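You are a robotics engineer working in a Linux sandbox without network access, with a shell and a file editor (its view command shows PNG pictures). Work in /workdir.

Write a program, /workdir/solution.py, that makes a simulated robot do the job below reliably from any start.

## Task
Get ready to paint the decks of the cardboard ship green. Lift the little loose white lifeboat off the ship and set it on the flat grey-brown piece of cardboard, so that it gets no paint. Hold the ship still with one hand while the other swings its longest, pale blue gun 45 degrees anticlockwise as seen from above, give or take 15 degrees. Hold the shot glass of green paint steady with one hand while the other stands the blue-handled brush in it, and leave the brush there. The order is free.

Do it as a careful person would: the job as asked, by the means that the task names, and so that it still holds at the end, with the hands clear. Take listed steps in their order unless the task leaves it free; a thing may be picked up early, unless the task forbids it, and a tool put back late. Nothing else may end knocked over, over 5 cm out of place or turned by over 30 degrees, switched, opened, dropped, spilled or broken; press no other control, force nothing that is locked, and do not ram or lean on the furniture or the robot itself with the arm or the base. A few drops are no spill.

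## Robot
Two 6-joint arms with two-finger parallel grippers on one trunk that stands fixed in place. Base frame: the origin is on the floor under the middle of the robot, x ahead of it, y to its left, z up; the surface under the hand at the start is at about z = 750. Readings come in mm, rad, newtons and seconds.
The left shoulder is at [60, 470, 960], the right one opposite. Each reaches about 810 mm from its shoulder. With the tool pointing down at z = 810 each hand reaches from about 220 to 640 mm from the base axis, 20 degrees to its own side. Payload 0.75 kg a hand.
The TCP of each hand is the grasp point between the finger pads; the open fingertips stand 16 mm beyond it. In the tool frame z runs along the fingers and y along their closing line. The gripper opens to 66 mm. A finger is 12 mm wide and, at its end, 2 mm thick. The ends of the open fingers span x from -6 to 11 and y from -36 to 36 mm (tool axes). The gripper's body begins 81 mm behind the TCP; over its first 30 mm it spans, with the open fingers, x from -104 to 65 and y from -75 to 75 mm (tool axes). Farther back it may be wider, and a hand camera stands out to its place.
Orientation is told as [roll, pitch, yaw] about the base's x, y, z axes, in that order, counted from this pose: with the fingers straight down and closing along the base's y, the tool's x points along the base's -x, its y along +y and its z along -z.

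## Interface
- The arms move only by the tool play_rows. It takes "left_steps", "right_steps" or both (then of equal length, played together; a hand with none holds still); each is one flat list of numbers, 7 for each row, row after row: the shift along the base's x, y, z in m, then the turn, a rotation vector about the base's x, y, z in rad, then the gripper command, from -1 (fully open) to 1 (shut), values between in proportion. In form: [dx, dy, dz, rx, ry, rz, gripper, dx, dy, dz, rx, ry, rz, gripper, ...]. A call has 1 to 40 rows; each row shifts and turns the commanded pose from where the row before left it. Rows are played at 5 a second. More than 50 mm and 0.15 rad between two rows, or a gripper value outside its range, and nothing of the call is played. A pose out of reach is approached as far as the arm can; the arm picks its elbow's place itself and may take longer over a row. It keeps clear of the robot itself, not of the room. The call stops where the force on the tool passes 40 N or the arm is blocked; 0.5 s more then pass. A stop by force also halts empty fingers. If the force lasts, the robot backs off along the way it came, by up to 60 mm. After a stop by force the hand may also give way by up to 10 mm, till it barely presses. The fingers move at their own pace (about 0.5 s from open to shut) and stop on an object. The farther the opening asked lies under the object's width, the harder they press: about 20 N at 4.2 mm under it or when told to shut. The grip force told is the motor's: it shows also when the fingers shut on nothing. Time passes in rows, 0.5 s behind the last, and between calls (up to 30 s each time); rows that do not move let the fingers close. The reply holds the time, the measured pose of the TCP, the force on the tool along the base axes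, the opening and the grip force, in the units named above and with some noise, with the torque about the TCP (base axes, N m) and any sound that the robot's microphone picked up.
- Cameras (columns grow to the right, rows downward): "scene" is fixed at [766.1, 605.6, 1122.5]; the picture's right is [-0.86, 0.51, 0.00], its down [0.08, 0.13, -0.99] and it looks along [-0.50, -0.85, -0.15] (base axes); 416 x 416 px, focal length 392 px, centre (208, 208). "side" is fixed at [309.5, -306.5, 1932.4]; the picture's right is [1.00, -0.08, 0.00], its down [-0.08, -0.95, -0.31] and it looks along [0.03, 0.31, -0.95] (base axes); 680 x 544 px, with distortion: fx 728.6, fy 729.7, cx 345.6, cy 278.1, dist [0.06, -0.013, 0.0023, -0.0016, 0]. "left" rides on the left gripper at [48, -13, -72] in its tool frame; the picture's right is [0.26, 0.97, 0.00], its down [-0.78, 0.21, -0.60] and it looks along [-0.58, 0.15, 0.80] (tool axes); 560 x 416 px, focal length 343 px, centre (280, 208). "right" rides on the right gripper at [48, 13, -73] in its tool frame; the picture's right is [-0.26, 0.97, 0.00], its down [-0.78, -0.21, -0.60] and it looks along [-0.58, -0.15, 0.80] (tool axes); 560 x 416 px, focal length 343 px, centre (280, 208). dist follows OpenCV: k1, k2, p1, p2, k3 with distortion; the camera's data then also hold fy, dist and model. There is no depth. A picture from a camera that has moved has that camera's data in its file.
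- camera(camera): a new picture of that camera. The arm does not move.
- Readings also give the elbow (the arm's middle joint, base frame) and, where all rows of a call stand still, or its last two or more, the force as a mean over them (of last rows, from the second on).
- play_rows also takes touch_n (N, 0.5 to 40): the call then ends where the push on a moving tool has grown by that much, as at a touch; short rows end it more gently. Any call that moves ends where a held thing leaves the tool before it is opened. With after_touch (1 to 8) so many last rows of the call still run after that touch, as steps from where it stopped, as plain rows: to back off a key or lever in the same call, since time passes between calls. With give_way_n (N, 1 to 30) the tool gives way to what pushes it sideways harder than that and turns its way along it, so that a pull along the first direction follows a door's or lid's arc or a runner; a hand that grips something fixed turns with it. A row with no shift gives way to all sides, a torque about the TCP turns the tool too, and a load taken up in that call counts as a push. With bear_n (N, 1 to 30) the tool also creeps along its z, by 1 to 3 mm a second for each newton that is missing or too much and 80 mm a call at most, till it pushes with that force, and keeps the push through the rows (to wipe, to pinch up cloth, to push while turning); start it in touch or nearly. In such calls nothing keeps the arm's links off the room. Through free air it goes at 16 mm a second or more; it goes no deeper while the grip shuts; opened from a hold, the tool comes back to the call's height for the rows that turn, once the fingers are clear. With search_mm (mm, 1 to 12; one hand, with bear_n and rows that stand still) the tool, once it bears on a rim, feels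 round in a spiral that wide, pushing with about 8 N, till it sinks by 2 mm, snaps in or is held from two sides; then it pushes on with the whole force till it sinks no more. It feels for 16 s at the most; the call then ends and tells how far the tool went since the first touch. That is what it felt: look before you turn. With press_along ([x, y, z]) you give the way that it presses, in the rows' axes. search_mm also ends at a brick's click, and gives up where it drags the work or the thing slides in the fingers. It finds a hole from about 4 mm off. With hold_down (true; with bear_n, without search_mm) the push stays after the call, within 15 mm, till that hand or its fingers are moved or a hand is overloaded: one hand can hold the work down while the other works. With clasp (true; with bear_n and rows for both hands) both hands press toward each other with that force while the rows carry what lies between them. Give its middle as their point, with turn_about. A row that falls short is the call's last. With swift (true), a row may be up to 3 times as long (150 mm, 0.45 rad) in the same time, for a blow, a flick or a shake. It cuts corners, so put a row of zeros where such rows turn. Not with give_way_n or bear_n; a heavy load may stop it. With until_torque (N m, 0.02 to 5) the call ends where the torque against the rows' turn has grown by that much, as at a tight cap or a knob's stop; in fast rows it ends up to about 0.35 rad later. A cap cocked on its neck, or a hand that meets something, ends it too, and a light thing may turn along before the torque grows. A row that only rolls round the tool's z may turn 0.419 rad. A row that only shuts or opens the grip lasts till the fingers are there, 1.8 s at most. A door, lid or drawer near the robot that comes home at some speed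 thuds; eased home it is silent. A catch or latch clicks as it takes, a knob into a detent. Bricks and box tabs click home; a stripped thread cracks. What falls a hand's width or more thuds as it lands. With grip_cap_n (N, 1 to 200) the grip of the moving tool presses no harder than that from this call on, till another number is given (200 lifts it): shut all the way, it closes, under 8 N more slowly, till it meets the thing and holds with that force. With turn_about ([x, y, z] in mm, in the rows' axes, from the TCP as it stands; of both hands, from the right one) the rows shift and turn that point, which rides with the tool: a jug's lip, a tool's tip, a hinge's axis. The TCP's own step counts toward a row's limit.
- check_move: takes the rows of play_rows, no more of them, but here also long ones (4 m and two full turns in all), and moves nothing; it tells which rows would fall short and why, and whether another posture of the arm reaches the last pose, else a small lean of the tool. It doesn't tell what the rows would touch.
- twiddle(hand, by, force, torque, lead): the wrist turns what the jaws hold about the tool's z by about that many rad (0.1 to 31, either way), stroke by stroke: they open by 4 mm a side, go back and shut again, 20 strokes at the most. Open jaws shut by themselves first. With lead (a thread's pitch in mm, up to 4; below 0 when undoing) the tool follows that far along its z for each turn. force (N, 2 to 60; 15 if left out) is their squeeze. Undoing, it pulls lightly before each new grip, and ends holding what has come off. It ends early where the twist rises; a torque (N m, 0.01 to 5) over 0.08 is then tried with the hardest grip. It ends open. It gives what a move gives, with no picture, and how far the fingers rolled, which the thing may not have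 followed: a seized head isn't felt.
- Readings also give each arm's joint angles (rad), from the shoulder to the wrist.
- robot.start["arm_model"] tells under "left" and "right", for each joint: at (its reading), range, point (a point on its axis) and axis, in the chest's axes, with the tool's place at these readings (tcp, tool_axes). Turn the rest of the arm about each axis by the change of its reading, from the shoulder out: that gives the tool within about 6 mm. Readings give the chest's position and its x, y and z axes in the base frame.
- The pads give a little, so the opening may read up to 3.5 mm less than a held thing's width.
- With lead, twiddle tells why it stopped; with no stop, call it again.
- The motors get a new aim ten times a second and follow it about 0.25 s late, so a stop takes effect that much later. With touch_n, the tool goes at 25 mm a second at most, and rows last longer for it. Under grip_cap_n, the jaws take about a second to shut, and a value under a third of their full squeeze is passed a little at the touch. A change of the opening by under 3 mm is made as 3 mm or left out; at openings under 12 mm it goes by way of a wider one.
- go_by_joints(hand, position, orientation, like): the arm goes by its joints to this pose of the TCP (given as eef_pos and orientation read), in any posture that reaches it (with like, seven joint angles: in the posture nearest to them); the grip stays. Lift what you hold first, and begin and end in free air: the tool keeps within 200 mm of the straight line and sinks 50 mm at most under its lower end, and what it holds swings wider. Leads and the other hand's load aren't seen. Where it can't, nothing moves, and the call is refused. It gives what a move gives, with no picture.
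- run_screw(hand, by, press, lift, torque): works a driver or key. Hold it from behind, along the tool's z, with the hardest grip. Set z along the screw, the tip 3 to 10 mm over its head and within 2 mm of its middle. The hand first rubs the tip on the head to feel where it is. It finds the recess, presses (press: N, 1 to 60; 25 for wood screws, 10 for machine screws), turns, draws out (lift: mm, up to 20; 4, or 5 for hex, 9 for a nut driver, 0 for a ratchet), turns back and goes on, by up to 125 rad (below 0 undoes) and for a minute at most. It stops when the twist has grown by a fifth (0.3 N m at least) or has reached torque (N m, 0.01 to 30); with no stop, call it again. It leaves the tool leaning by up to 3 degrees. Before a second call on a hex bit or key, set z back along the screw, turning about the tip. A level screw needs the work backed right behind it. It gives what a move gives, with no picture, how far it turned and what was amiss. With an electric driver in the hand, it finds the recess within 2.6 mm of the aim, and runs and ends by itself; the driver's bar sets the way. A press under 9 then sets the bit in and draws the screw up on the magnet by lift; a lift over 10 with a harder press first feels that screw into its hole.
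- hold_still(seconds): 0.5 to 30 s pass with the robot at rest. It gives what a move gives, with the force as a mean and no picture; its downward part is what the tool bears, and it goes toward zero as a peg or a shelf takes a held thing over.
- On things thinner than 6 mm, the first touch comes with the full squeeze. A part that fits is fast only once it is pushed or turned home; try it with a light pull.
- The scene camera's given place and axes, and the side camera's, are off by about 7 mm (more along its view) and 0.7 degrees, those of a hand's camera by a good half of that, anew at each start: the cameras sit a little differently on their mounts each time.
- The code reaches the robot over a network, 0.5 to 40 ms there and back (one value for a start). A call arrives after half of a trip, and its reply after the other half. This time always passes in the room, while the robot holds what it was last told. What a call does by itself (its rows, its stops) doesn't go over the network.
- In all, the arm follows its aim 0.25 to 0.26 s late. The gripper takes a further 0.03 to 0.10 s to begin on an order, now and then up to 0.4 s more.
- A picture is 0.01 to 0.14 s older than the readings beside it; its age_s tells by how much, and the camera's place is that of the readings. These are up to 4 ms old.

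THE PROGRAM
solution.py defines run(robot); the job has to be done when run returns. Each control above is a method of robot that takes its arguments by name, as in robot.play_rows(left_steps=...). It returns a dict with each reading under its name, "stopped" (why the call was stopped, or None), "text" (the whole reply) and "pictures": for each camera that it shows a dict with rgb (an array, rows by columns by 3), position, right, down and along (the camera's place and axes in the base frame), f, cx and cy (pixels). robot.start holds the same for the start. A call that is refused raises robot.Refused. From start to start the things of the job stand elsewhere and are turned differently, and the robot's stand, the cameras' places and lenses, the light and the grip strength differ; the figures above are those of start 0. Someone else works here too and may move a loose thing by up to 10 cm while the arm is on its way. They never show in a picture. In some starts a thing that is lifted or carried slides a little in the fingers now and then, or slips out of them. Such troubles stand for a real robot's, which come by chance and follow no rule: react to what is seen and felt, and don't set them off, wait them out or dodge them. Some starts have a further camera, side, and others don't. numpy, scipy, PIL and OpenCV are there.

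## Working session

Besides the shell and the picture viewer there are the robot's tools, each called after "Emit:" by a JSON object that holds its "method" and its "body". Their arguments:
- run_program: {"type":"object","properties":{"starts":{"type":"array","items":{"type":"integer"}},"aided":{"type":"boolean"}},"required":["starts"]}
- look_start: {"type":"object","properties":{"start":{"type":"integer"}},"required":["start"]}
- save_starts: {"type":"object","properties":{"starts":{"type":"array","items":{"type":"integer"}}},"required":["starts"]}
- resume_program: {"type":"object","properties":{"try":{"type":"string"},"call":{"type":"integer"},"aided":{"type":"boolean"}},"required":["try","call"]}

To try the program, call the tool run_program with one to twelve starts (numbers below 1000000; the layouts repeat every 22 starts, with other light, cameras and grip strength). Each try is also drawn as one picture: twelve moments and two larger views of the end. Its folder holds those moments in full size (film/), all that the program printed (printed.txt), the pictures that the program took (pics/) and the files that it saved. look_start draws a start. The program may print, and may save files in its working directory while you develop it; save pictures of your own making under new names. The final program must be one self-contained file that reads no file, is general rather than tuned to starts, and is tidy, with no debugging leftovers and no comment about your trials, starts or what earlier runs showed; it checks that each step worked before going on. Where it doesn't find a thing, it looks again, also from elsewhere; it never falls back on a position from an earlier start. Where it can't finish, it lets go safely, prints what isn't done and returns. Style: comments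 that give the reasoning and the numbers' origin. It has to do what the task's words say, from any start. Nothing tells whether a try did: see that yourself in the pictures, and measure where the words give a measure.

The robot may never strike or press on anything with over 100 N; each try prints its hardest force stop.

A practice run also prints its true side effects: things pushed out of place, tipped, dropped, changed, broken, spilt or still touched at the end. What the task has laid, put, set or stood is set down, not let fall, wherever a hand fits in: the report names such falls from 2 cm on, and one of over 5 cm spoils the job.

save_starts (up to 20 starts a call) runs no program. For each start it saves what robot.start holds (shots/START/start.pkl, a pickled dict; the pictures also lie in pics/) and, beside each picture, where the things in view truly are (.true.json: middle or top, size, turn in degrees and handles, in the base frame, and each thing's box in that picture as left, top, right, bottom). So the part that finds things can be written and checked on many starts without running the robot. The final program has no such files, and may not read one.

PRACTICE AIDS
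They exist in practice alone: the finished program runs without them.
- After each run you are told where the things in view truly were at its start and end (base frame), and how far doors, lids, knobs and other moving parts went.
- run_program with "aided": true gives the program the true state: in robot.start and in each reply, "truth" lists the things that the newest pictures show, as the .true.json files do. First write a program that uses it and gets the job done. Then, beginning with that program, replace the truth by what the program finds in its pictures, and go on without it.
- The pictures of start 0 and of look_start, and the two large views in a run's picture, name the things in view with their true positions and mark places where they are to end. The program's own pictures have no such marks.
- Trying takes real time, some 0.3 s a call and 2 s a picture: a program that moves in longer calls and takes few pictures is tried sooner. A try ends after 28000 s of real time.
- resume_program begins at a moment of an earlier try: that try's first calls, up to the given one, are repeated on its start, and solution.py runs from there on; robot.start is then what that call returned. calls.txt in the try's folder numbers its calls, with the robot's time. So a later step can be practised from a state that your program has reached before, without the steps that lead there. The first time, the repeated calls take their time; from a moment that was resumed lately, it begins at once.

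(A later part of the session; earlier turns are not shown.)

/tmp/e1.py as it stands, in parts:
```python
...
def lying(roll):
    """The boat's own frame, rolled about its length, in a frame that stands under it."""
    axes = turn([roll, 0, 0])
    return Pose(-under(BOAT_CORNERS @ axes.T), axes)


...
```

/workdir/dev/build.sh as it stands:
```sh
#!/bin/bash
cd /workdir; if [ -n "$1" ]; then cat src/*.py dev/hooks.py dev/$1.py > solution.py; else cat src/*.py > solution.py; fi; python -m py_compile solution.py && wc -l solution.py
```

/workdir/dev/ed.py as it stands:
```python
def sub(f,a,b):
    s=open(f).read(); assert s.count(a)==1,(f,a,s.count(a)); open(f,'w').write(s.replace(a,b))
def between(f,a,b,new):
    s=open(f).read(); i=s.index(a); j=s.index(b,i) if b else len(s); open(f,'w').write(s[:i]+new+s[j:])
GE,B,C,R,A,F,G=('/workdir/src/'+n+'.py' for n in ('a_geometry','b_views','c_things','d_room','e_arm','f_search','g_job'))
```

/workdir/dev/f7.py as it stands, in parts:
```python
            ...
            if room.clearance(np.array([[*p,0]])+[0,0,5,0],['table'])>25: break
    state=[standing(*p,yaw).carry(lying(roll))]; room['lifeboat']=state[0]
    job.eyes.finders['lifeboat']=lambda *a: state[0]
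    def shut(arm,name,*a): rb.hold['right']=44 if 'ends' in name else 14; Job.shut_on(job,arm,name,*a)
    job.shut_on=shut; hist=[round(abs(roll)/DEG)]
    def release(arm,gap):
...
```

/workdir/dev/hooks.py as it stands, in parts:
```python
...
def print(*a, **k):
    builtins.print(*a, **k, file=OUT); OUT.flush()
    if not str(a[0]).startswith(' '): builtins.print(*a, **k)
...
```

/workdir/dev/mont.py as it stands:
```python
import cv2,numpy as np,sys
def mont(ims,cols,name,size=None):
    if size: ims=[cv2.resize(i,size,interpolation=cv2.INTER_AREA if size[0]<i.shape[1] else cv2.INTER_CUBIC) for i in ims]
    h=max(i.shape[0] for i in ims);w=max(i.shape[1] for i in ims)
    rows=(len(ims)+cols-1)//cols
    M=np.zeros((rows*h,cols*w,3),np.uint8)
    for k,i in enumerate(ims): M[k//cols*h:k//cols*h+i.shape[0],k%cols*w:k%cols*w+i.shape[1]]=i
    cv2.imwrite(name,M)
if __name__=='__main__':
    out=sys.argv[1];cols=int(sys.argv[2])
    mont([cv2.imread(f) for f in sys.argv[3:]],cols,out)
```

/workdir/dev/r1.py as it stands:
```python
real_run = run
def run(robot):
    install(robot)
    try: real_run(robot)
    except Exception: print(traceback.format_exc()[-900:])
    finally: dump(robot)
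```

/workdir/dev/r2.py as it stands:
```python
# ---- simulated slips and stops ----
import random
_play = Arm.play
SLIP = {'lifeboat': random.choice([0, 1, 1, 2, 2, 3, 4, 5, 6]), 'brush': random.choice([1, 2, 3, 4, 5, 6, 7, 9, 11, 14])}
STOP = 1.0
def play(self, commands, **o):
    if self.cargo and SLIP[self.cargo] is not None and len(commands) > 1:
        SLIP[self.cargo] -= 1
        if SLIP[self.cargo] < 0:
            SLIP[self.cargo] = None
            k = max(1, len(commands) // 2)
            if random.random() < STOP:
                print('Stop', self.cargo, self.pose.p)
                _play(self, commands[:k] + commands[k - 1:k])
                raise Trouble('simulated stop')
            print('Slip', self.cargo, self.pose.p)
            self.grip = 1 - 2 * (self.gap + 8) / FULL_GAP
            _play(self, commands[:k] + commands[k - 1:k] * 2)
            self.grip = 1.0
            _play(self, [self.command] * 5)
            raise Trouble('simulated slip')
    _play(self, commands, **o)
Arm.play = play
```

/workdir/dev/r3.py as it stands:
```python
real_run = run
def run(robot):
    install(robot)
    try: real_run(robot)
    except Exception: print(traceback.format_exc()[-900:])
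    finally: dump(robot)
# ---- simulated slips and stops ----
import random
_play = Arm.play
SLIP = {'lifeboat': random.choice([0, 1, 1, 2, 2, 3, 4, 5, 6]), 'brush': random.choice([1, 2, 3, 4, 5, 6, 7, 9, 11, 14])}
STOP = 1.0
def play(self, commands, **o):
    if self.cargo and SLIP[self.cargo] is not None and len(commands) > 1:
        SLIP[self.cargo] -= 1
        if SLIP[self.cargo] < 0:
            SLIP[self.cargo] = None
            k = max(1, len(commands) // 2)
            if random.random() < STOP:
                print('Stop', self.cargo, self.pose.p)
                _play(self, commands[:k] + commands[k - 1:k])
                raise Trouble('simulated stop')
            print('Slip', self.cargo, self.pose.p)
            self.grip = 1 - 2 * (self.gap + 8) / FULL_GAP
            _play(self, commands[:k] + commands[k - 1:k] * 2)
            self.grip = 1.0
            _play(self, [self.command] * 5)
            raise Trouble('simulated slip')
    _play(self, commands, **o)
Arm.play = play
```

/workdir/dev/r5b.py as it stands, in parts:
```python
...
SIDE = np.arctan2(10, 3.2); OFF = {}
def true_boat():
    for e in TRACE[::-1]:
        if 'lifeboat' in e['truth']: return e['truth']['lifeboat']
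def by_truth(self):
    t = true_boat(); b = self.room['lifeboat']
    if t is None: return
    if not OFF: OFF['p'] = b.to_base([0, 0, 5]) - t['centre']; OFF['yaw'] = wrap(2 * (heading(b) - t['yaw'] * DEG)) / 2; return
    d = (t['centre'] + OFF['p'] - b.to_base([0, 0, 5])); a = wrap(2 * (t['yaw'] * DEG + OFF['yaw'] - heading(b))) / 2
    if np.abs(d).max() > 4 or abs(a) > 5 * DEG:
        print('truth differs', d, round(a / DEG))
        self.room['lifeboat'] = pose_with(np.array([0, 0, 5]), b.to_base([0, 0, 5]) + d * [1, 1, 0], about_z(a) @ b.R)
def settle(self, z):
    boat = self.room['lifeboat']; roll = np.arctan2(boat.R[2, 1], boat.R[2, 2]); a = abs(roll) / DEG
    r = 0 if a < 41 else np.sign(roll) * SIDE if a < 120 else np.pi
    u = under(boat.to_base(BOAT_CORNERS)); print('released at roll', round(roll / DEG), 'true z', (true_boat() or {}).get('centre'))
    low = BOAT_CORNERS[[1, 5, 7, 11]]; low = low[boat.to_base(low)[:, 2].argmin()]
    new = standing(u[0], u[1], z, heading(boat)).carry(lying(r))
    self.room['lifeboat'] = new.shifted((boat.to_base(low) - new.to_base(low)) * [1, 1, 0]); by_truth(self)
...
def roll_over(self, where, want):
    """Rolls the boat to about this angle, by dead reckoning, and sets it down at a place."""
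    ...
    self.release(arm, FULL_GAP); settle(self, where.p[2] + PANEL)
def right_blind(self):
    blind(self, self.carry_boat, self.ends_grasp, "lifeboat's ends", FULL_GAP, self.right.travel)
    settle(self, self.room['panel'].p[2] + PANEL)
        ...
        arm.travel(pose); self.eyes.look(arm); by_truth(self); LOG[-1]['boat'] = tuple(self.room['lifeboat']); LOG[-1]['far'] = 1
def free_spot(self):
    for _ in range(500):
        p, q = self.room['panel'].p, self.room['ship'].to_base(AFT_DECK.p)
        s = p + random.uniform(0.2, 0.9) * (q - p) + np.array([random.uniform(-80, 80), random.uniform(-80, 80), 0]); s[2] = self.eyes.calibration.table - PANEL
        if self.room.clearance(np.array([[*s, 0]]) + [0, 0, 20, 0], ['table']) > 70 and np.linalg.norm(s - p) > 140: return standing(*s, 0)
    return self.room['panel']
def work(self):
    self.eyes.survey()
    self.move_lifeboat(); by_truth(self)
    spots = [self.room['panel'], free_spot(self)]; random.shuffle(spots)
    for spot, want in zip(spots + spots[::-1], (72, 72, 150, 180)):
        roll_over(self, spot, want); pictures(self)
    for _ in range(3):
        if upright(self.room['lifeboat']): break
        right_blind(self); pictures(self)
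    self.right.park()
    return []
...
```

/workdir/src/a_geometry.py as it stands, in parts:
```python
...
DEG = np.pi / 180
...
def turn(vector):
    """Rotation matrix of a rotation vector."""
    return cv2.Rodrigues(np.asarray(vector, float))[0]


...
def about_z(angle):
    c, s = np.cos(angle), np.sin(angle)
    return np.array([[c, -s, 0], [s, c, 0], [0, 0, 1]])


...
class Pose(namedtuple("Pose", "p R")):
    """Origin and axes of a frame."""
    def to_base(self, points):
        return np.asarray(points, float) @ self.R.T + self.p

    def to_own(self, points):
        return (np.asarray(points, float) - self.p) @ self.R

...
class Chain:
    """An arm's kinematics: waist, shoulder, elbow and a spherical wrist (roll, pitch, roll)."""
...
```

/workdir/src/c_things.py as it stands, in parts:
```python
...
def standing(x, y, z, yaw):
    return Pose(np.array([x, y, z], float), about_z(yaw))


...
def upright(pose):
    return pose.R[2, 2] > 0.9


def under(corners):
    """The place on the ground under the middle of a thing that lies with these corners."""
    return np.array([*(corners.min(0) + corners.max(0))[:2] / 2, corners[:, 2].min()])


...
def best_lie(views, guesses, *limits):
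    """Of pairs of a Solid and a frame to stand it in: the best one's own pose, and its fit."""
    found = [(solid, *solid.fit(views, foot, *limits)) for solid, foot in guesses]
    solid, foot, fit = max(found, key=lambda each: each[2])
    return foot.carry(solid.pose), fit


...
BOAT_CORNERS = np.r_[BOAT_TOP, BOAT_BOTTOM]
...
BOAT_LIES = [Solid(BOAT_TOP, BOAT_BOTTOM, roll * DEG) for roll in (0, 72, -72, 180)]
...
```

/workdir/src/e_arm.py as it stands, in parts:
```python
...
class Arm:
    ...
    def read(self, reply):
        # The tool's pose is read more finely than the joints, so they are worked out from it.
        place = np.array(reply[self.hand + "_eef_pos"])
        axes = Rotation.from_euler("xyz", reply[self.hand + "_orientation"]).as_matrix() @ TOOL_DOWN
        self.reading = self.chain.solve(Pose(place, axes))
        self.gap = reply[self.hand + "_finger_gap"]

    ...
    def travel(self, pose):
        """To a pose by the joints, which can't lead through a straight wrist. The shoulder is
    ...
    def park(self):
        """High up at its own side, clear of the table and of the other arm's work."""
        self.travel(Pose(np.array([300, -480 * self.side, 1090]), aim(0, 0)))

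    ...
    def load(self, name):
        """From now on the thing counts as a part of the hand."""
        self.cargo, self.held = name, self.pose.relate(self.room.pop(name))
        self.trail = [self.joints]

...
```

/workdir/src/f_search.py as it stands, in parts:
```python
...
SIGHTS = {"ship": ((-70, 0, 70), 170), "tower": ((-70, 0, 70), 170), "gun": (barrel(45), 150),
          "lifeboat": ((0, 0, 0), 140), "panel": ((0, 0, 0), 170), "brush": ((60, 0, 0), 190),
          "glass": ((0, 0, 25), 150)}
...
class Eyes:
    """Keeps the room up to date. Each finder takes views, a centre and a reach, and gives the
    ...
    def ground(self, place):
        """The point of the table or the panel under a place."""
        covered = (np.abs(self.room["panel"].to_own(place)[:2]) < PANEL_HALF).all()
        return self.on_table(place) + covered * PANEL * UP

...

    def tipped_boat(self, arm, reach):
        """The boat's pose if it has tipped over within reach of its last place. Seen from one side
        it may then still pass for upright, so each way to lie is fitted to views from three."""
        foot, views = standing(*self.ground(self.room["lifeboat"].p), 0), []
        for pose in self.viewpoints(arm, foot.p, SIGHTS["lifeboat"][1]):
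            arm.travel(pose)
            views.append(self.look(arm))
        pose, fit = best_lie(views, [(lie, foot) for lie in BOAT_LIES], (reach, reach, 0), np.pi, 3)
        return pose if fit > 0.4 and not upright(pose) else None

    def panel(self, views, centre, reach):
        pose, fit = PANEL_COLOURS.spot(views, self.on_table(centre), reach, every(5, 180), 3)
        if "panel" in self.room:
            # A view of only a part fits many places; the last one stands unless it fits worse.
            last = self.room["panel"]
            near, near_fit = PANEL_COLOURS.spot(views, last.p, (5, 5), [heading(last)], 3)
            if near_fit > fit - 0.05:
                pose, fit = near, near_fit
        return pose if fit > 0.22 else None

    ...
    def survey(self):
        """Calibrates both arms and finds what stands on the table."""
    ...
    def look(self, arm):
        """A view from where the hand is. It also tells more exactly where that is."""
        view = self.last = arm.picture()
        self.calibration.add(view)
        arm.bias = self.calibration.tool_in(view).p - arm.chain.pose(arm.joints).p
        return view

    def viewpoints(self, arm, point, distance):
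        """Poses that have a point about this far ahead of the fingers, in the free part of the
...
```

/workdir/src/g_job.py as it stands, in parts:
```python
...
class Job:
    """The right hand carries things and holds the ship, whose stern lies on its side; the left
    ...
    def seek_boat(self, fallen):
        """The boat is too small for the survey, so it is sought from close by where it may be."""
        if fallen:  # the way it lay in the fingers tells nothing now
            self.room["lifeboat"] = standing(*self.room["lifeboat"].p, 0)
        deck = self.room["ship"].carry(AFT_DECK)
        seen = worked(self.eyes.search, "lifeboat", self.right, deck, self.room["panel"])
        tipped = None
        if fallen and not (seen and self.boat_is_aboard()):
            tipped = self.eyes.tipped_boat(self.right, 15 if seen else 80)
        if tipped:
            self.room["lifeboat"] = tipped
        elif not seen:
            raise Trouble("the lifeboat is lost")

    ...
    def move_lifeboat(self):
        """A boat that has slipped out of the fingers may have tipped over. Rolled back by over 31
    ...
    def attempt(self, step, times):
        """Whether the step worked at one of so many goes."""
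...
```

```bash
cd /workdir/dev; cat > /tmp/e.py <<'EOF'
from ed import *
between(F,'''    def tipped_boat(self''','''    def panel(self''','''    def tipped_boat(self, arm, seen):
        """The boat's pose if it has tipped over. Seen from one side it may then still pass for
        upright, so each way to lie is fitted to views from three. If it has not been seen since it
        fell, it may have bounced some centimetres."""
        foot, views = standing(*self.ground(self.room["lifeboat"].p), 0), []
        for pose in self.viewpoints(arm, foot.p, SIGHTS["lifeboat"][1]):
            arm.travel(pose)
            views.append(self.look(arm))
        lies, reach = (BOAT_LIES, 15) if seen else (BOAT_LIES[1:], 80)
        pose, fit = best_lie(views, [(lie, foot) for lie in lies], (reach, reach, 0), np.pi, 3)
        return pose if fit > 0.42 and not upright(pose) else None

''')
sub(G,"self.eyes.tipped_boat(self.right, 15 if seen else 80)","self.eyes.tipped_boat(self.right, seen)")
EOF
PYTHONPATH=. python /tmp/e.py
python - <<'EOF'
s=open('r5b.py').read()
s=s[:s.index('def right_blind')]+s[s.index('def free_spot'):s.index('def work(self)')]
s=s.replace("def true_boat():","def lying(roll):\n    axes = turn([roll, 0, 0]); return Pose(-under(BOAT_CORNERS @ axes.T), axes)\ndef true_boat():")
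s+='''
_tb = Eyes.tipped_boat
def tb(self, arm, seen):
    r = _tb(self, arm, seen); t = true_boat()
    print('tipped?', seen, r and round(np.arctan2(r.R[2, 1], r.R[2, 2]) / DEG), r and r.to_base([0, 0, 5]).round(), 'true', t and t['centre'], t and t.get('size'))
    return r
Eyes.tipped_boat = tb
def work(self):
    self.eyes.survey()
    self.move_lifeboat(); by_truth(self)
    spot = random.choice([self.room['panel'], self.room['panel'], free_spot(self)])
    for want in random.choice([(72,), (72,), (72,), (72, 150)]):
        roll_over(self, spot, want)
    b = self.room['lifeboat']
    self.room['lifeboat'] = Pose(b.p + [random.uniform(-30, 30), random.uniform(-30, 30), 25], about_z(random.uniform(0, 7)))
    print('--- recover')
    ok = self.attempt(self.move_lifeboat, 4)
    self.right.park()
    return [] if ok else ['boat']
Job.work = work
'''
open('r6b.py','w').write(s)
EOF
cat r1.py r6b.py > r6.py
sed -i "s/lying(roll)/LY(roll)/g; s/carry(lying(r))/carry(LY(r))/" f7.py
python - <<'EOF'
s=open('/workdir/dev/f7.py').read()
s=s.replace("def settle(","def LY(roll):\n    axes = turn([roll, 0, 0]); return Pose(-under(BOAT_CORNERS @ axes.T), axes)\ndef settle(",1)
s=s.replace("    job.eyes.finders['lifeboat']=lambda *a: state[0]\n","    job.eyes.finders['lifeboat']=lambda *a: state[0]\n    job.eyes.tipped_boat=lambda *a: None if upright(state[0]) else state[0]\n")
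open('/workdir/dev/f7.py','w').write(s)
EOF
(python -W ignore fake.py move_lifeboat,swing_gun,stand_brush all r > /tmp/a0.txt 2>&1 & python -W ignore f7.py 0 66 > /tmp/a1.txt 2>&1; wait); cut -c1-200 /tmp/a0.txt; cat /tmp/a1.txt; cd ..; dev/build.sh r6
```

```text
0 | 275s 158 calls cpu0.8 | to set the lifeboat do#5:13 | to lift the lifeboat#2:6 | to carry the lifeboat#8:3 | to bring the right han#17:3
1 | 264s 153 calls cpu0.6 | to carry the lifeboat#7:5 | to bring the right han#6:3
2 | 268s 156 calls cpu0.6 | to carry the lifeboat#7:3 | to bring the right han#6:1
3 | 271s 156 calls cpu0.8 | to carry the lifeboat#7:2 | to bring the right han#17:3
4 | 274s 158 calls cpu0.7 | to grasp the lifeboat#2:2 | to lift the lifeboat#4:9 | to carry the lifeboat#8:2 | to bring the right han#6:3
5 | 265s 153 calls cpu0.7 | to lift the lifeboat#3:5 | to carry the lifeboat#7:4 | to bring the right han#10:3
6 | 270s 156 calls cpu0.8 | to set the lifeboat do#3:10 | to carry the lifeboat#10:5 | to bring the right han#17:3
7 | 274s 159 calls cpu0.7 | to set the lifeboat do#3:13 | to lift the lifeboat#2:5 | to carry the lifeboat#7:6 | to bring the right han#2:7 | to bring the right han#6:0 | to bring the left hand#3:5
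8 | 268s 156 calls cpu0.6 | to carry the lifeboat#7:2 | to bring the right han#6:3
9 | 270s 157 calls cpu0.8 | to set the lifeboat do#3:15 | to carry the lifeboat#18:4 | to bring the right han#6:1 | to bring the right han#3:3
10 | 275s 160 calls cpu0.9 | to grasp the lifeboat#2:2 | to lift the lifeboat#2:2 | to carry the lifeboat#16:1 | to bring the right han#17:3
11 | 272s 155 calls cpu0.8 | to carry the lifeboat#7:2 | to bring the right han#17:0
12 | 266s 155 calls cpu0.8 | to carry the lifeboat#7:2 | to bring the right han#17:3
13 | 270s 157 calls cpu0.7 | to lift the lifeboat#3:2 | to carry the lifeboat#8:5 | to bring the right han#3:2
14 | 272s 159 calls cpu1.0 | to lift the lifeboat#2:1 | to carry the lifeboat#14:8 | to bring the right han#25:-0
15 | 264s 155 calls cpu0.6 | to lift the lifeboat#2:2 | to carry the lifeboat#7:3
16 | 264s 152 calls cpu0.7 | to set the lifeboat do#3:3 | to carry the lifeboat#7:3 | to bring the right han#10:2
17 | 272s 158 calls cpu0.9 | to lift the lifeboat#3:5 | to carry the lifeboat#16:4 | to bring the right han#17:3
18 | 271s 155 calls cpu0.8 | to carry the lifeboat#7:2 | to bring the right han#17:3
19 | 269s 155 calls cpu0.9 | to set the lifeboat do#5:16 | to carry the lifeboat#8:2 | to bring the right han#17:0
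20 | 269s 156 calls cpu1.0 | to carry the lifeboat#8:2 | to bring the right han#25:-2
21 | 273s 158 calls cpu0.7 | to lift the lifeboat#3:7 | to carry the lifeboat#8:2 | to bring the right han#6:3
0 panel False [180, 'there is no room to right the lifeboat'] 73s
2 deck True [180, 128, 112, 4] 188s
4 table True [180, 122, 112, 26] 198s
5 deck False [180, 'there is no room to right the lifeboat'] 70s
7 table True [180, 112, 44, 44, 34] 223s
8 deck False [180, 'there is no room to right the lifeboat'] 71s
13 table True [180, 112, 38, 26] 198s
16 table False [72, 'there is no room to right the lifeboat'] 70s
17 deck True [180, 128, 112, 22] 188s
20 deck True [180, 124, 112, 16] 201s
22 table True [180, 112, 38, 32] 206s
23 deck False [72, 'there is no room to right the lifeboat'] 71s
29 deck True [180, 128, 112, 40, 22] 220s
32 deck True [180, 128, 112, 4] 186s
34 table False [72, 'there is no room to right the lifeboat'] 73s
39 panel True [180, 122, 112, 22] 189s
41 deck False [72, 'there is no room to right the lifeboat'] 71s
47 deck False [72, 'there is no room to right the lifeboat'] 70s
50 deck True [180, 112, 38, 38, 38, 38, 38, 38, 28] 386s
53 deck False [180, 'there is no room to right the lifeboat'] 70s
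59 deck False [180, 'there is no room to right the lifeboat'] 71s
60 panel False [72, 'there is no room to right the lifeboat'] 70s
65 deck False [72, 'there is no room to right the lifeboat'] 73s
Counter({('table', True): 20, ('panel', True): 20, ('deck', True): 14, ('deck', False): 8, ('panel', False): 2, ('table', False): 2})
2022 solution.py
```

Emit:
{"method": "run_program", "body": {"starts": [130,131,132,133,134,135,136,137], "aided": true}}

```text
start 130: the program ran to its end; ended at 405 s after 234 calls; force stops 0; side effects: none; picture: runs/031_start130/film.png
truly, at the start (base frame, mm): lifeboat middle [520.0, -168.0, 806.0], turned -90.0 degrees; cardboard test panel middle [282.0, 43.0, 751.0], turned -41.0 degrees; cardboard ship middle [535.0, -16.0, 843.0], turned -96.0 degrees; gun turret middle [543.0, 71.0, 849.0], turned to 0.0 degrees (shut 0.0, open 70.0); shot glass of paint middle [396.0, 84.0, 775.0], turned -161.0 degrees; flat paint brush middle [410.0, -163.0, 754.0], turned 83.0 degrees; red flag middle [534.0, -38.0, 938.0], turned -96.0 degrees; sponge middle [455.0, -375.0, 766.0]
truly, at the end (base frame, mm): lifeboat middle [283.0, 39.0, 757.0], turned 42.0 degrees; cardboard test panel middle [282.0, 44.0, 751.0], turned -41.0 degrees; cardboard ship middle [535.0, -16.0, 843.0], turned -95.0 degrees; gun turret middle [543.0, 71.0, 849.0], turned to 0.0 degrees (shut 0.0, open 70.0); shot glass of paint middle [396.0, 84.0, 775.0], turned -161.0 degrees; flat paint brush middle [410.0, -163.0, 754.0], turned 83.0 degrees; round paint brush middle [415.0, -546.0, 753.0], turned 88.0 degrees; red paint pot cap middle [510.0, -565.0, 798.0], turned -90.0 degrees; empty shot glass middle [490.0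, -475.0, 775.0], turned -90.0 degrees; sponge middle [455.0, -375.0, 766.0]; red paint pot middle [510.0, -565.0, 775.0], turned -90.0 degrees; rinse jar middle [590.0, -410.0, 792.0], turned -90.0 degrees; lamp arm middle [634.0, 369.0, 1353.0], turned to 0.0 degrees (shut 0.0, open 35.0); grey paint pot cap middle [620.0, -550.0, 798.0], turned -90.0 degrees
truly, parts that move: gun turret turns from 0 (shut) to 70 (open) degrees: 0 at the start, 0 to 0 on the way, 0 at the end; lamp arm turns from 0 (shut) to 35 (open) degrees: 0 at the start, 0 to 0 on the way, 0 at the end
tip (-90, 18, -40) 58
released at roll 59 true z [344.0, -118.0, 756.0]
truth differs [ 1.3  4.6 -1.7] 0
--- recover
Trouble: the lifeboat is not to be seen
tipped? False 72 [ 343. -122.  755.] true [344.0, -118.0, 756.0] [46.0, 16.0, 10.0]
tipped? True None None true [283.0, 39.0, 757.0] [46.0, 16.0, 10.0]
All steps are done and checked.

start 131: the program ran to its end; ended at 304 s after 191 calls; force stops 0; side effects: none; picture: runs/031_start131/film.png
truly, at the start (base frame, mm): lifeboat middle [570.0, -118.0, 806.0], turned -90.0 degrees; cardboard test panel middle [259.0, -48.0, 751.0], turned -15.0 degrees; cardboard ship middle [585.0, 34.0, 843.0], turned -96.0 degrees; gun turret middle [593.0, 121.0, 849.0], turned to 0.0 degrees (shut 0.0, open 70.0); shot glass of paint middle [336.0, 94.0, 775.0], turned 99.0 degrees; flat paint brush middle [338.0, -172.0, 754.0], turned 7.0 degrees; dryer switch middle [565.0, -716.0, 800.0], slid to -0.0 (shut 0.0, open 22.0); red flag middle [584.0, 12.0, 938.0], turned -96.0 degrees; red paint pot cap middle [560.0, -515.0, 798.0], turned -90.0 degrees; round paint brush middle [465.0, -496.0, 753.0], turned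 88.0 degrees; hair dryer middle [586.0, -673.0, 778.0], turned -90.0 degrees; red paint pot middle [560.0, -515.0, 775.0], turned -90.0 degrees; glue gun trigger middle [571.0, -940.0, 764.0], slid to -0.0 (shut 0.0, open 11.0)
truly, at the end (base frame, mm): lifeboat middle [265.0, -50.0, 757.0], turned -153.0 degrees; cardboard test panel middle [255.0, -43.0, 751.0], turned -15.0 degrees; cardboard ship middle [585.0, 34.0, 843.0], turned -96.0 degrees; gun turret middle [594.0, 121.0, 849.0], turned to -0.6 degrees (shut 0.0, open 70.0); shot glass of paint middle [336.0, 94.0, 775.0], turned 99.0 degrees; flat paint brush middle [338.0, -172.0, 754.0], turned 7.0 degrees; round paint brush middle [465.0, -496.0, 753.0], turned 88.0 degrees; red paint pot cap middle [560.0, -515.0, 798.0], turned -90.0 degrees; empty shot glass middle [540.0, -425.0, 775.0], turned -90.0 degrees; red paint pot middle [560.0, -515.0, 775.0], turned -90.0 degrees; sponge middle [505.0, -325.0, 766.0]
truly, parts that move: gun turret turns from 0 (shut) to 70 (open) degrees: 0 at the start, -0.6 to 0 on the way, -0.6 at the end; dryer switch slides from 0 (shut) to 22 (open) mm: -0 at the start, -0 to -0 on the way, -0 at the end; glue gun trigger slides from 0 (shut) to 11 (open) mm: -0 at the start, -0 to -0 on the way, -0 at the end; lamp arm turns from 0 (shut) to 35 (open) degrees: 0 at the start, 0 to 0 on the way, 0 at the end
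tip (-90, -18, 48) 66
released at roll -66 true z [301.0, -67.0, 759.0]
--- recover
tipped? True -72 [300. -66. 758.] true [301.0, -67.0, 759.0] [46.0, 16.0, 10.0]
tipped? True None None true [265.0, -50.0, 757.0] [46.0, 16.0, 10.0]
All steps are done and checked.

start 132: the program ran to its end; ended at 307 s after 193 calls; force stops 0; side effects: none; picture: runs/031_start132/film.png
truly, at the start (base frame, mm): lifeboat middle [570.0, -118.0, 806.0], turned -90.0 degrees; cardboard test panel middle [235.0, 43.0, 751.0], turned -88.0 degrees; cardboard ship middle [585.0, 34.0, 843.0], turned -96.0 degrees; gun turret middle [593.0, 121.0, 849.0], turned to 0.0 degrees (shut 0.0, open 70.0); shot glass of paint middle [416.0, 53.0, 775.0], turned -105.0 degrees; flat paint brush middle [459.0, -113.0, 754.0], turned 83.0 degrees; red flag middle [584.0, 12.0, 938.0], turned -96.0 degrees; round paint brush middle [465.0, -496.0, 753.0], turned 88.0 degrees; dryer switch middle [565.0, -716.0, 800.0], slid to -0.0 (shut 0.0, open 22.0); red paint pot cap middle [560.0, -515.0, 798.0], turned -90.0 degrees
truly, at the end (base frame, mm): lifeboat middle [234.0, 42.0, 757.0], turned -149.0 degrees; cardboard test panel middle [240.0, 43.0, 751.0], turned -88.0 degrees; cardboard ship middle [585.0, 34.0, 843.0], turned -96.0 degrees; gun turret middle [593.0, 121.0, 849.0], turned to 0.0 degrees (shut 0.0, open 70.0); shot glass of paint middle [416.0, 53.0, 775.0], turned -105.0 degrees; flat paint brush middle [459.0, -113.0, 754.0], turned 83.0 degrees; round paint brush middle [465.0, -496.0, 753.0], turned 88.0 degrees; red paint pot cap middle [560.0, -515.0, 798.0], turned -90.0 degrees; empty shot glass middle [540.0, -425.0, 775.0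], turned -90.0 degrees; red paint pot middle [560.0, -515.0, 775.0], turned -90.0 degrees; sponge middle [505.0, -325.0, 766.0]
truly, parts that move: gun turret turns from 0 (shut) to 70 (open) degrees: 0 at the start, 0 to 0 on the way, 0 at the end; dryer switch slides from 0 (shut) to 22 (open) mm: -0 at the start, -0 to -0 on the way, -0 at the end; lamp arm turns from 0 (shut) to 35 (open) degrees: 0 at the start, 0 to 0 on the way, 0 at the end
tip (-90, -12, 48) 60
released at roll -60 true z [255.0, 87.0, 759.0]
--- recover
tipped? True -72 [247.  89. 759.] true [255.0, 87.0, 759.0] [46.0, 16.0, 10.0]
tipped? True None None true [234.0, 42.0, 757.0] [46.0, 16.0, 10.0]
All steps are done and checked.

start 133: the program ran to its end; ended at 723 s after 349 calls; force stops 0; side effects: none; picture: runs/031_start133/film.png
truly, at the start (base frame, mm): lifeboat middle [570.0, -168.0, 806.0], turned -90.0 degrees; cardboard test panel middle [295.0, -187.0, 751.0], turned -91.0 degrees; cardboard ship middle [585.0, -16.0, 843.0], turned -96.0 degrees; gun turret middle [593.0, 71.0, 849.0], turned to 0.0 degrees (shut 0.0, open 70.0); shot glass of paint middle [409.0, 24.0, 775.0], turned -75.0 degrees; flat paint brush middle [429.0, -181.0, 754.0], turned 87.0 degrees; red flag middle [584.0, -38.0, 938.0], turned -96.0 degrees
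truly, at the end (base frame, mm): lifeboat middle [295.0, -186.0, 757.0], turned -163.0 degrees; cardboard test panel middle [302.0, -181.0, 751.0], turned -92.0 degrees; cardboard ship middle [585.0, -16.0, 843.0], turned -96.0 degrees; gun turret middle [593.0, 71.0, 849.0], turned to 0.0 degrees (shut 0.0, open 70.0); shot glass of paint middle [409.0, 24.0, 775.0], turned -75.0 degrees; flat paint brush middle [429.0, -181.0, 754.0], turned 87.0 degrees; round paint brush middle [465.0, -546.0, 753.0], turned 88.0 degrees; red paint pot cap middle [560.0, -565.0, 798.0], turned -90.0 degrees; sponge middle [505.0, -375.0, 766.0]; empty shot glass middle [540.0, -475.0, 775.0], turned -90.0 degrees; red paint pot middle [560.0, -565.0, 775.0], turned -90.0 degrees
truly, parts that move: gun turret turns from 0 (shut) to 70 (open) degrees: 0 at the start, 0 to 0 on the way, 0 at the end; lamp arm turns from 0 (shut) to 35 (open) degrees: 0 at the start, 0 to 0 on the way, 0 at the end
tip (-90, -30, 48) 78
released at roll -78 true z [307.0, -198.0, 759.0]
--- recover
Trouble: the lifeboat is not to be seen
tipped? False -72 [ 298. -194.  758.] true [307.0, -198.0, 759.0] [46.0, 16.0, 10.0]
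Trouble: the right fingers are 0 mm apart, not on the lifeboat's ends
Trouble: the lifeboat is not to be seen
tipped? False -72 [ 309. -195.  758.] true [316.0, -196.0, 759.0] [46.0, 16.0, 10.0]
tipped? True None None true [295.0, -186.0, 757.0] [46.0, 16.0, 10.0]
All steps are done and checked.

start 134: the program ran to its end; ended at 134 s after 86 calls; force stops 0; side effects: none; picture: runs/031_start134/film.png
truly, at the start (base frame, mm): lifeboat middle [570.0, -118.0, 806.0], turned -90.0 degrees; cardboard test panel middle [256.0, 12.0, 751.0], turned 101.0 degrees; cardboard ship middle [585.0, 34.0, 843.0], turned -96.0 degrees; gun turret middle [593.0, 121.0, 849.0], turned to 0.0 degrees (shut 0.0, open 70.0); shot glass of paint middle [391.0, 107.0, 775.0], turned 154.0 degrees; flat paint brush middle [327.0, -146.0, 754.0], turned 3.0 degrees; red flag middle [584.0, 12.0, 938.0], turned -96.0 degrees
truly, at the end (base frame, mm): lifeboat middle [235.0, 1.0, 757.0], turned -65.0 degrees; cardboard test panel middle [256.0, 12.0, 751.0], turned 101.0 degrees; cardboard ship middle [585.0, 34.0, 843.0], turned -96.0 degrees; gun turret middle [593.0, 121.0, 849.0], turned to -0.0 degrees (shut 0.0, open 70.0); shot glass of paint middle [391.0, 107.0, 775.0], turned 154.0 degrees; flat paint brush middle [327.0, -146.0, 754.0], turned 3.0 degrees; red flag middle [584.0, 12.0, 938.0], turned -96.0 degrees; sponge middle [505.0, -325.0, 766.0]
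truly, parts that move: gun turret turns from 0 (shut) to 70 (open) degrees: 0 at the start, 0 to 0 on the way, -0 at the end; dryer switch slides from 0 (shut) to 22 (open) mm: -0 at the start, -0 to -0 on the way, -0 at the end
~~~~^^^^^^^^^^^^^^^^^^^^^^^^^^^^^^^^^^^^^^^^^^^^^^^^^^^^^^^^^^^^
  File "solution.py", line 1629, in carry_boat
    carry(place.shifted(20 * UP))
    ~~~~~^^^^^^^^^^^^^^^^^^^^^^^^
  File "solution.py", line 1598, in carry_low
    arm.line(b, step=14)
    ~~~~~~~~^^^^^^^^^^^^
  File "solution.py", line 1083, in line
    self.follow([self.posture(pose) for pose in between(self.pose, pose, step)], learn)
    ~~~~~~~~~~~^^^^^^^^^^^^^^^^^^^^^^^^^^^^^^^^^^^^^^^^^^^^^^^^^^^^^^^^^^^^^^^^^^^^^^^^
  File "solution.py", line 1078, in follow
    self.play(commands + commands[-1:])
    ~~~~~~~~~^^^^^^^^^^^^^^^^^^^^^^^^^^
  File "solution.py", line 1064, in play
    raise Trouble(f"the {self.hand} arm was stopped: {reply['stopped'] or 'out of reach'}")
<run_path>.Trouble: the right arm was stopped: stopped in row 7 (right hand): the held thing left the tool; the commanded pose is now the measured one

start 135: the program ran to its end; ended at 296 s after 187 calls; force stops 0; side effects: none; picture: runs/031_start135/film.png
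truly, at the start (base frame, mm): lifeboat middle [570.0, -218.0, 806.0], turned -90.0 degrees; cardboard test panel middle [239.0, -58.0, 751.0], turned -139.0 degrees; cardboard ship middle [585.0, -66.0, 843.0], turned -96.0 degrees; gun turret middle [593.0, 21.0, 849.0], turned to 0.0 degrees (shut 0.0, open 70.0); shot glass of paint middle [425.0, 103.0, 775.0], turned 3.0 degrees; flat paint brush middle [408.0, -245.0, 754.0], turned 73.0 degrees; round paint brush middle [465.0, -596.0, 753.0], turned 88.0 degrees
truly, at the end (base frame, mm): lifeboat middle [244.0, -52.0, 757.0], turned -155.0 degrees; cardboard test panel middle [245.0, -60.0, 751.0], turned -139.0 degrees; cardboard ship middle [585.0, -66.0, 843.0], turned -96.0 degrees; gun turret middle [593.0, 21.0, 849.0], turned to -0.0 degrees (shut 0.0, open 70.0); shot glass of paint middle [425.0, 103.0, 775.0], turned 3.0 degrees; flat paint brush middle [408.0, -245.0, 754.0], turned 73.0 degrees; sponge middle [505.0, -425.0, 766.0]; round paint brush middle [465.0, -596.0, 753.0], turned 88.0 degrees; empty shot glass middle [540.0, -525.0, 775.0], turned -90.0 degrees; red paint pot cap middle [560.0, -615.0, 798.0], turned -90.0 degrees; red paint pot middle [560.0, -615.0, 775.0], turned -90.0 degrees
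truly, parts that move: gun turret turns from 0 (shut) to 70 (open) degrees: 0 at the start, 0 to 0 on the way, -0 at the end; lamp arm turns from 0 (shut) to 35 (open) degrees: 0 at the start, 0 to 0 on the way, 0 at the end; dryer switch slides from 0 (shut) to 22 (open) mm: -0 at the start, -0 to -0 on the way, -0 at the end
tip (-90, -24, 48) 72
released at roll -72 true z [278.0, -45.0, 759.0]
truth differs [-4.2 -5.   0.9] -2
--- recover
tipped? True -72 [281. -40. 757.] true [278.0, -45.0, 759.0] [46.0, 16.0, 10.0]
tipped? True None None true [244.0, -52.0, 757.0] [46.0, 16.0, 10.0]
All steps are done and checked.

start 136: the program ran to its end; ended at 307 s after 198 calls; force stops 0; side effects: none; picture: runs/031_start136/film.png
truly, at the start (base frame, mm): lifeboat middle [520.0, -118.0, 806.0], turned -90.0 degrees; cardboard test panel middle [243.0, 2.0, 751.0], turned -168.0 degrees; cardboard ship middle [535.0, 34.0, 843.0], turned -96.0 degrees; gun turret middle [543.0, 121.0, 849.0], turned to 0.0 degrees (shut 0.0, open 70.0); shot glass of paint middle [383.0, 68.0, 775.0], turned -61.0 degrees; flat paint brush middle [387.0, -131.0, 754.0], turned -81.0 degrees; red flag middle [534.0, 12.0, 938.0], turned -96.0 degrees; sponge middle [455.0, -325.0, 766.0]
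truly, at the end (base frame, mm): lifeboat middle [242.0, 4.0, 757.0], turned -145.0 degrees; cardboard test panel middle [240.0, 7.0, 751.0], turned -168.0 degrees; cardboard ship middle [535.0, 36.0, 843.0], turned -95.0 degrees; gun turret middle [543.0, 123.0, 849.0], turned to -0.4 degrees (shut 0.0, open 70.0); shot glass of paint middle [383.0, 68.0, 775.0], turned -61.0 degrees; flat paint brush middle [387.0, -131.0, 754.0], turned -81.0 degrees; round paint brush middle [415.0, -496.0, 753.0], turned 88.0 degrees; red paint pot cap middle [510.0, -515.0, 798.0], turned -90.0 degrees; empty shot glass middle [490.0, -425.0, 775.0], turned -90.0 degrees; red paint pot middle [510.0, -515.0, 775.0], turned -90.0 degrees; sponge middle [455.0, -325.0, 766.0]; lamp arm middle [634.0, 418.0, 1353.0], turned to 0.0 degrees (shut 0.0, open 35.0); grey paint pot cap middle [620.0, -500.0, 798.0], turned -90.0 degrees; rinse jar middle [590.0, -360.0, 792.0], turned -90.0 degrees
truly, parts that move: gun turret turns from 0 (shut) to 70 (open) degrees: 0 at the start, -0.5 to 0 on the way, -0.4 at the end; lamp arm turns from 0 (shut) to 35 (open) degrees: 0 at the start, 0 to 0 on the way, 0 at the end
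tip (-90, -18, 48) 66
released at roll -66 true z [252.0, -15.0, 759.0]
--- recover
tipped? True -72 [247. -14. 759.] true [252.0, -15.0, 759.0] [46.0, 16.0, 10.0]
tipped? True None None true [242.0, 4.0, 757.0] [46.0, 16.0, 10.0]
All steps are done and checked.

start 137: the program ran to its end; ended at 169 s after 107 calls; force stops 0; side effects: lifeboat doesn't lie flat; picture: runs/031_start137/film.png
truly, at the start (base frame, mm): lifeboat middle [520.0, -118.0, 806.0], turned -90.0 degrees; cardboard test panel middle [270.0, -147.0, 751.0], turned -169.0 degrees; cardboard ship middle [535.0, 34.0, 843.0], turned -96.0 degrees; gun turret middle [543.0, 121.0, 849.0], turned to 0.0 degrees (shut 0.0, open 70.0); shot glass of paint middle [336.0, 113.0, 775.0], turned -11.0 degrees; flat paint brush middle [409.0, -113.0, 754.0], turned 83.0 degrees; red flag middle [534.0, 12.0, 938.0], turned -96.0 degrees; sponge middle [455.0, -325.0, 766.0]
truly, at the end (base frame, mm): lifeboat middle [322.0, -127.0, 759.0], turned 12.0 degrees; cardboard test panel middle [270.0, -147.0, 751.0], turned -169.0 degrees; cardboard ship middle [535.0, 34.0, 843.0], turned -95.0 degrees; gun turret middle [543.0, 121.0, 849.0], turned to -0.0 degrees (shut 0.0, open 70.0); shot glass of paint middle [336.0, 113.0, 775.0], turned -11.0 degrees; flat paint brush middle [409.0, -113.0, 754.0], turned 83.0 degrees; sponge middle [455.0, -325.0, 766.0]; empty shot glass middle [490.0, -425.0, 775.0], turned -90.0 degrees; rinse jar middle [590.0, -360.0, 792.0], turned -90.0 degrees; round paint brush middle [415.0, -496.0, 753.0], turned 88.0 degrees; lamp arm middle [634.0, 418.0, 1353.0], turned to 0.0 degrees (shut 0.0, open 35.0)
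truly, parts that move: gun turret turns from 0 (shut) to 70 (open) degrees: 0 at the start, 0 to 0 on the way, -0 at the end; lamp arm turns from 0 (shut) to 35 (open) degrees: 0 at the start, 0 to 0 on the way, 0 at the end
tip (90, 30, -40) 70
y", line 1937, in run
    try: real_run(robot)
         ~~~~~~~~^^^^^^^
  File "solution.py", line 1874, in run
    undone = Job(robot).work()
  File "solution.py", line 2015, in work
    roll_over(self, spot, want)
    ~~~~~~~~~^^^^^^^^^^^^^^^^^^
  File "solution.py", line 1993, in roll_over
    self.lift_boat(); arm.travel(place.shifted(20 * UP))
                      ~~~~~~~~~~^^^^^^^^^^^^^^^^^^^^^^^^
  File "solution.py", line 1127, in travel
    self.follow(leg)
    ~~~~~~~~~~~^^^^^
  File "solution.py", line 1078, in follow
    self.play(commands + commands[-1:])
    ~~~~~~~~~^^^^^^^^^^^^^^^^^^^^^^^^^^
  File "solution.py", line 1064, in play
    raise Trouble(f"the {self.hand} arm was stopped: {reply['stopped'] or 'out of reach'}")
<run_path>.Trouble: the right arm was stopped: stopped in row 6 (right hand): the held thing left the tool; the commanded pose is now the measured one
```

```bash
cd /workdir/dev; cat > h7.py <<'EOF'
import pickle,sys,numpy as np
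np.set_printoptions(precision=1,suppress=True,linewidth=200)
D=pickle.load(open(f'/workdir/runs/{sys.argv[1]}/log.pkl','rb'))
from lib import *
ch=Chain(D['start'],'right')
T=[e for e in D['trace'] if e['hand']=='right']
ks=[k for k,e in enumerate(T) if e['load']=='lifeboat']
for e in T[ks[0]-3:ks[-1]+2][:int(sys.argv[2]) if len(sys.argv)>2 else 99]:
    P=ch.pose(e['reading']); b=e['truth'].get('lifeboat')
    print('%.1f'%e['t'],P.p,'gap %.1f'%e['gap'],e['load'],b and (b['centre'],b['yaw'],P.to_own(b['centre']).round(1)),e['sound'],e['stopped'])
EOF
python -W ignore h7.py 031_start134; cat ../runs/031_start134/dev.txt | head -30
```

```text
115.3 [560.3 -93.4 816.3] gap 27.9 None ([561.0, -88.0, 805.0], -92.0, array([-0.6, -0.6, 12.5])) [] None
116.2 [561.8 -91.8 820.8] gap 27.9 None ([561.0, -88.0, 805.0], -92.0, array([ 2.8,  0.8, 16. ])) [] None
119.1 [561.6 -92.5 819. ] gap 15.0 None ([562.0, -88.0, 805.0], -93.0, array([ 1.4, -0.3, 14.6])) [] None
120.6 [ 560.2 -104.6  819.2] gap 15.0 lifeboat ([561.0, -100.0, 805.0], -92.0, array([ 1.4, -0.8, 14.9])) [] None
122.1 [ 557.2 -124.3  821.9] gap 15.0 lifeboat ([558.0, -120.0, 808.0], -93.0, array([ 1.5, -0.8, 14.5])) [] None
123.6 [ 559.1 -123.   835.2] gap 15.0 lifeboat ([560.0, -119.0, 821.0], -92.0, array([ 1.9, -0.9, 14.6])) [] None
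125.8 [ 470.  -134.5  840.8] gap 15.0 lifeboat ([472.0, -130.0, 826.0], -92.0, array([ 1.8, -1.9, 15.4])) [] None
127.3 [ 467.2 -134.3  794.5] gap 15.0 lifeboat ([469.0, -130.0, 780.0], -92.0, array([ 1.9, -1.7, 15. ])) [] None
129.5 [390.2 -80.1 792.5] gap 15.0 lifeboat ([391.0, -76.0, 778.0], -81.0, array([ 2.2, -1.6, 14.8])) [] None
131.4 [318.8 -37.9 795.8] gap 15.0 lifeboat ([319.0, -33.0, 782.0], -71.0, array([ 1.5, -2. , 14.4])) [] None
133.9 [248.8   7.6 791. ] gap 0.0 lifeboat ([235.0, 1.0, 757.0], -65.0, array([12.8, 14.8, 31.8])) [] stopped in row 7 (right hand): the held thing left the tool; the commanded pose is now the measured one
 12:ship f0.71 d[0. 0.] 0
 12:lifeboat f0.71 f0.49 f0.62 [ 569. -112.  801.]
 13:ship f0.65 d[ 0.5 -1. ] 0
 13:lifeboat f0.93 f0.78 f0.66 d[29.2  7.7] -2
 14:ship f0.66 d[0.2 0.5] 0
 14:lifeboat f0.90 f0.74 f0.56 d[-0.3  0.2] -1
 approach right [-0.4 -0.7 -1. ] bias [-0.5  0.1 -0.1] legs 0.9 2.6 2.6 1.3 1.3
 hold lifeboat 15.0
~~~~^^^^^^^^^^^^^^^^^^^^^^^^^^^^^^^^^^^^^^^^^^^^^^^^^^^^^^^^^^^^
  File "solution.py", line 1629, in carry_boat
    carry(place.shifted(20 * UP))
    ~~~~~^^^^^^^^^^^^^^^^^^^^^^^^
  File "solution.py", line 1598, in carry_low
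    arm.line(b, step=14)
    ~~~~~~~~^^^^^^^^^^^^
  File "solution.py", line 1083, in line
    self.follow([self.posture(pose) for pose in between(self.pose, pose, step)], learn)
    ~~~~~~~~~~~^^^^^^^^^^^^^^^^^^^^^^^^^^^^^^^^^^^^^^^^^^^^^^^^^^^^^^^^^^^^^^^^^^^^^^^^
  File "solution.py", line 1078, in follow
    self.play(commands + commands[-1:])
    ~~~~~~~~~^^^^^^^^^^^^^^^^^^^^^^^^^^
  File "solution.py", line 1064, in play
    raise Trouble(f"the {self.hand} arm was stopped: {reply['stopped'] or 'out of reach'}")
<run_path>.Trouble: the right arm was stopped: stopped in row 7 (right hand): the held thing left the tool; the commanded pose is now the measured one
```

View /workdir/runs/031_start134/film.png

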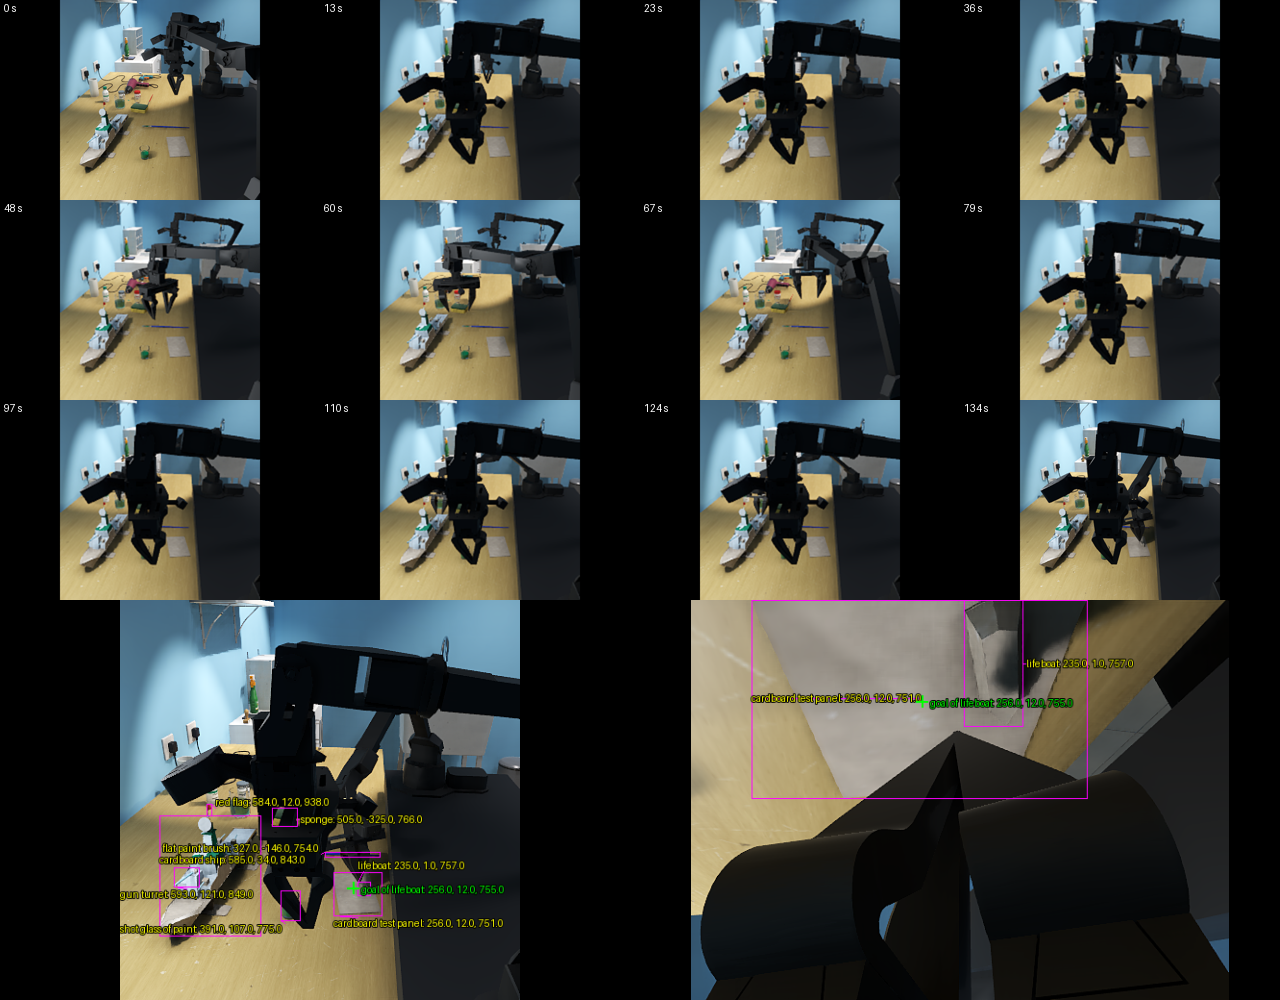

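```bash
cd /workdir/dev; sed -i 's/^STOP = 1.0/STOP = 0.0/' r2.py
python - <<'EOF'
s=open('r6b.py').read()
a=s.index('def true_boat'); b=s.index('def by_truth'); c=s.index('_tb = '); d=s.index('def work(self)')
open('r7b.py','w').write(s[a:b]+s[c:d])
EOF
cat r7b.py; cat r1.py r7b.py > r7.py; cat r1.py r7b.py r2.py > r3.py; cd ..; dev/build.sh r7
```

```text
def true_boat():
    for e in TRACE[::-1]:
        if 'lifeboat' in e['truth']: return e['truth']['lifeboat']
_tb = Eyes.tipped_boat
def tb(self, arm, seen):
    r = _tb(self, arm, seen); t = true_boat()
    print('tipped?', seen, r and round(np.arctan2(r.R[2, 1], r.R[2, 2]) / DEG), r and r.to_base([0, 0, 5]).round(), 'true', t and t['centre'], t and t.get('size'))
    return r
Eyes.tipped_boat = tb
1948 solution.py
```

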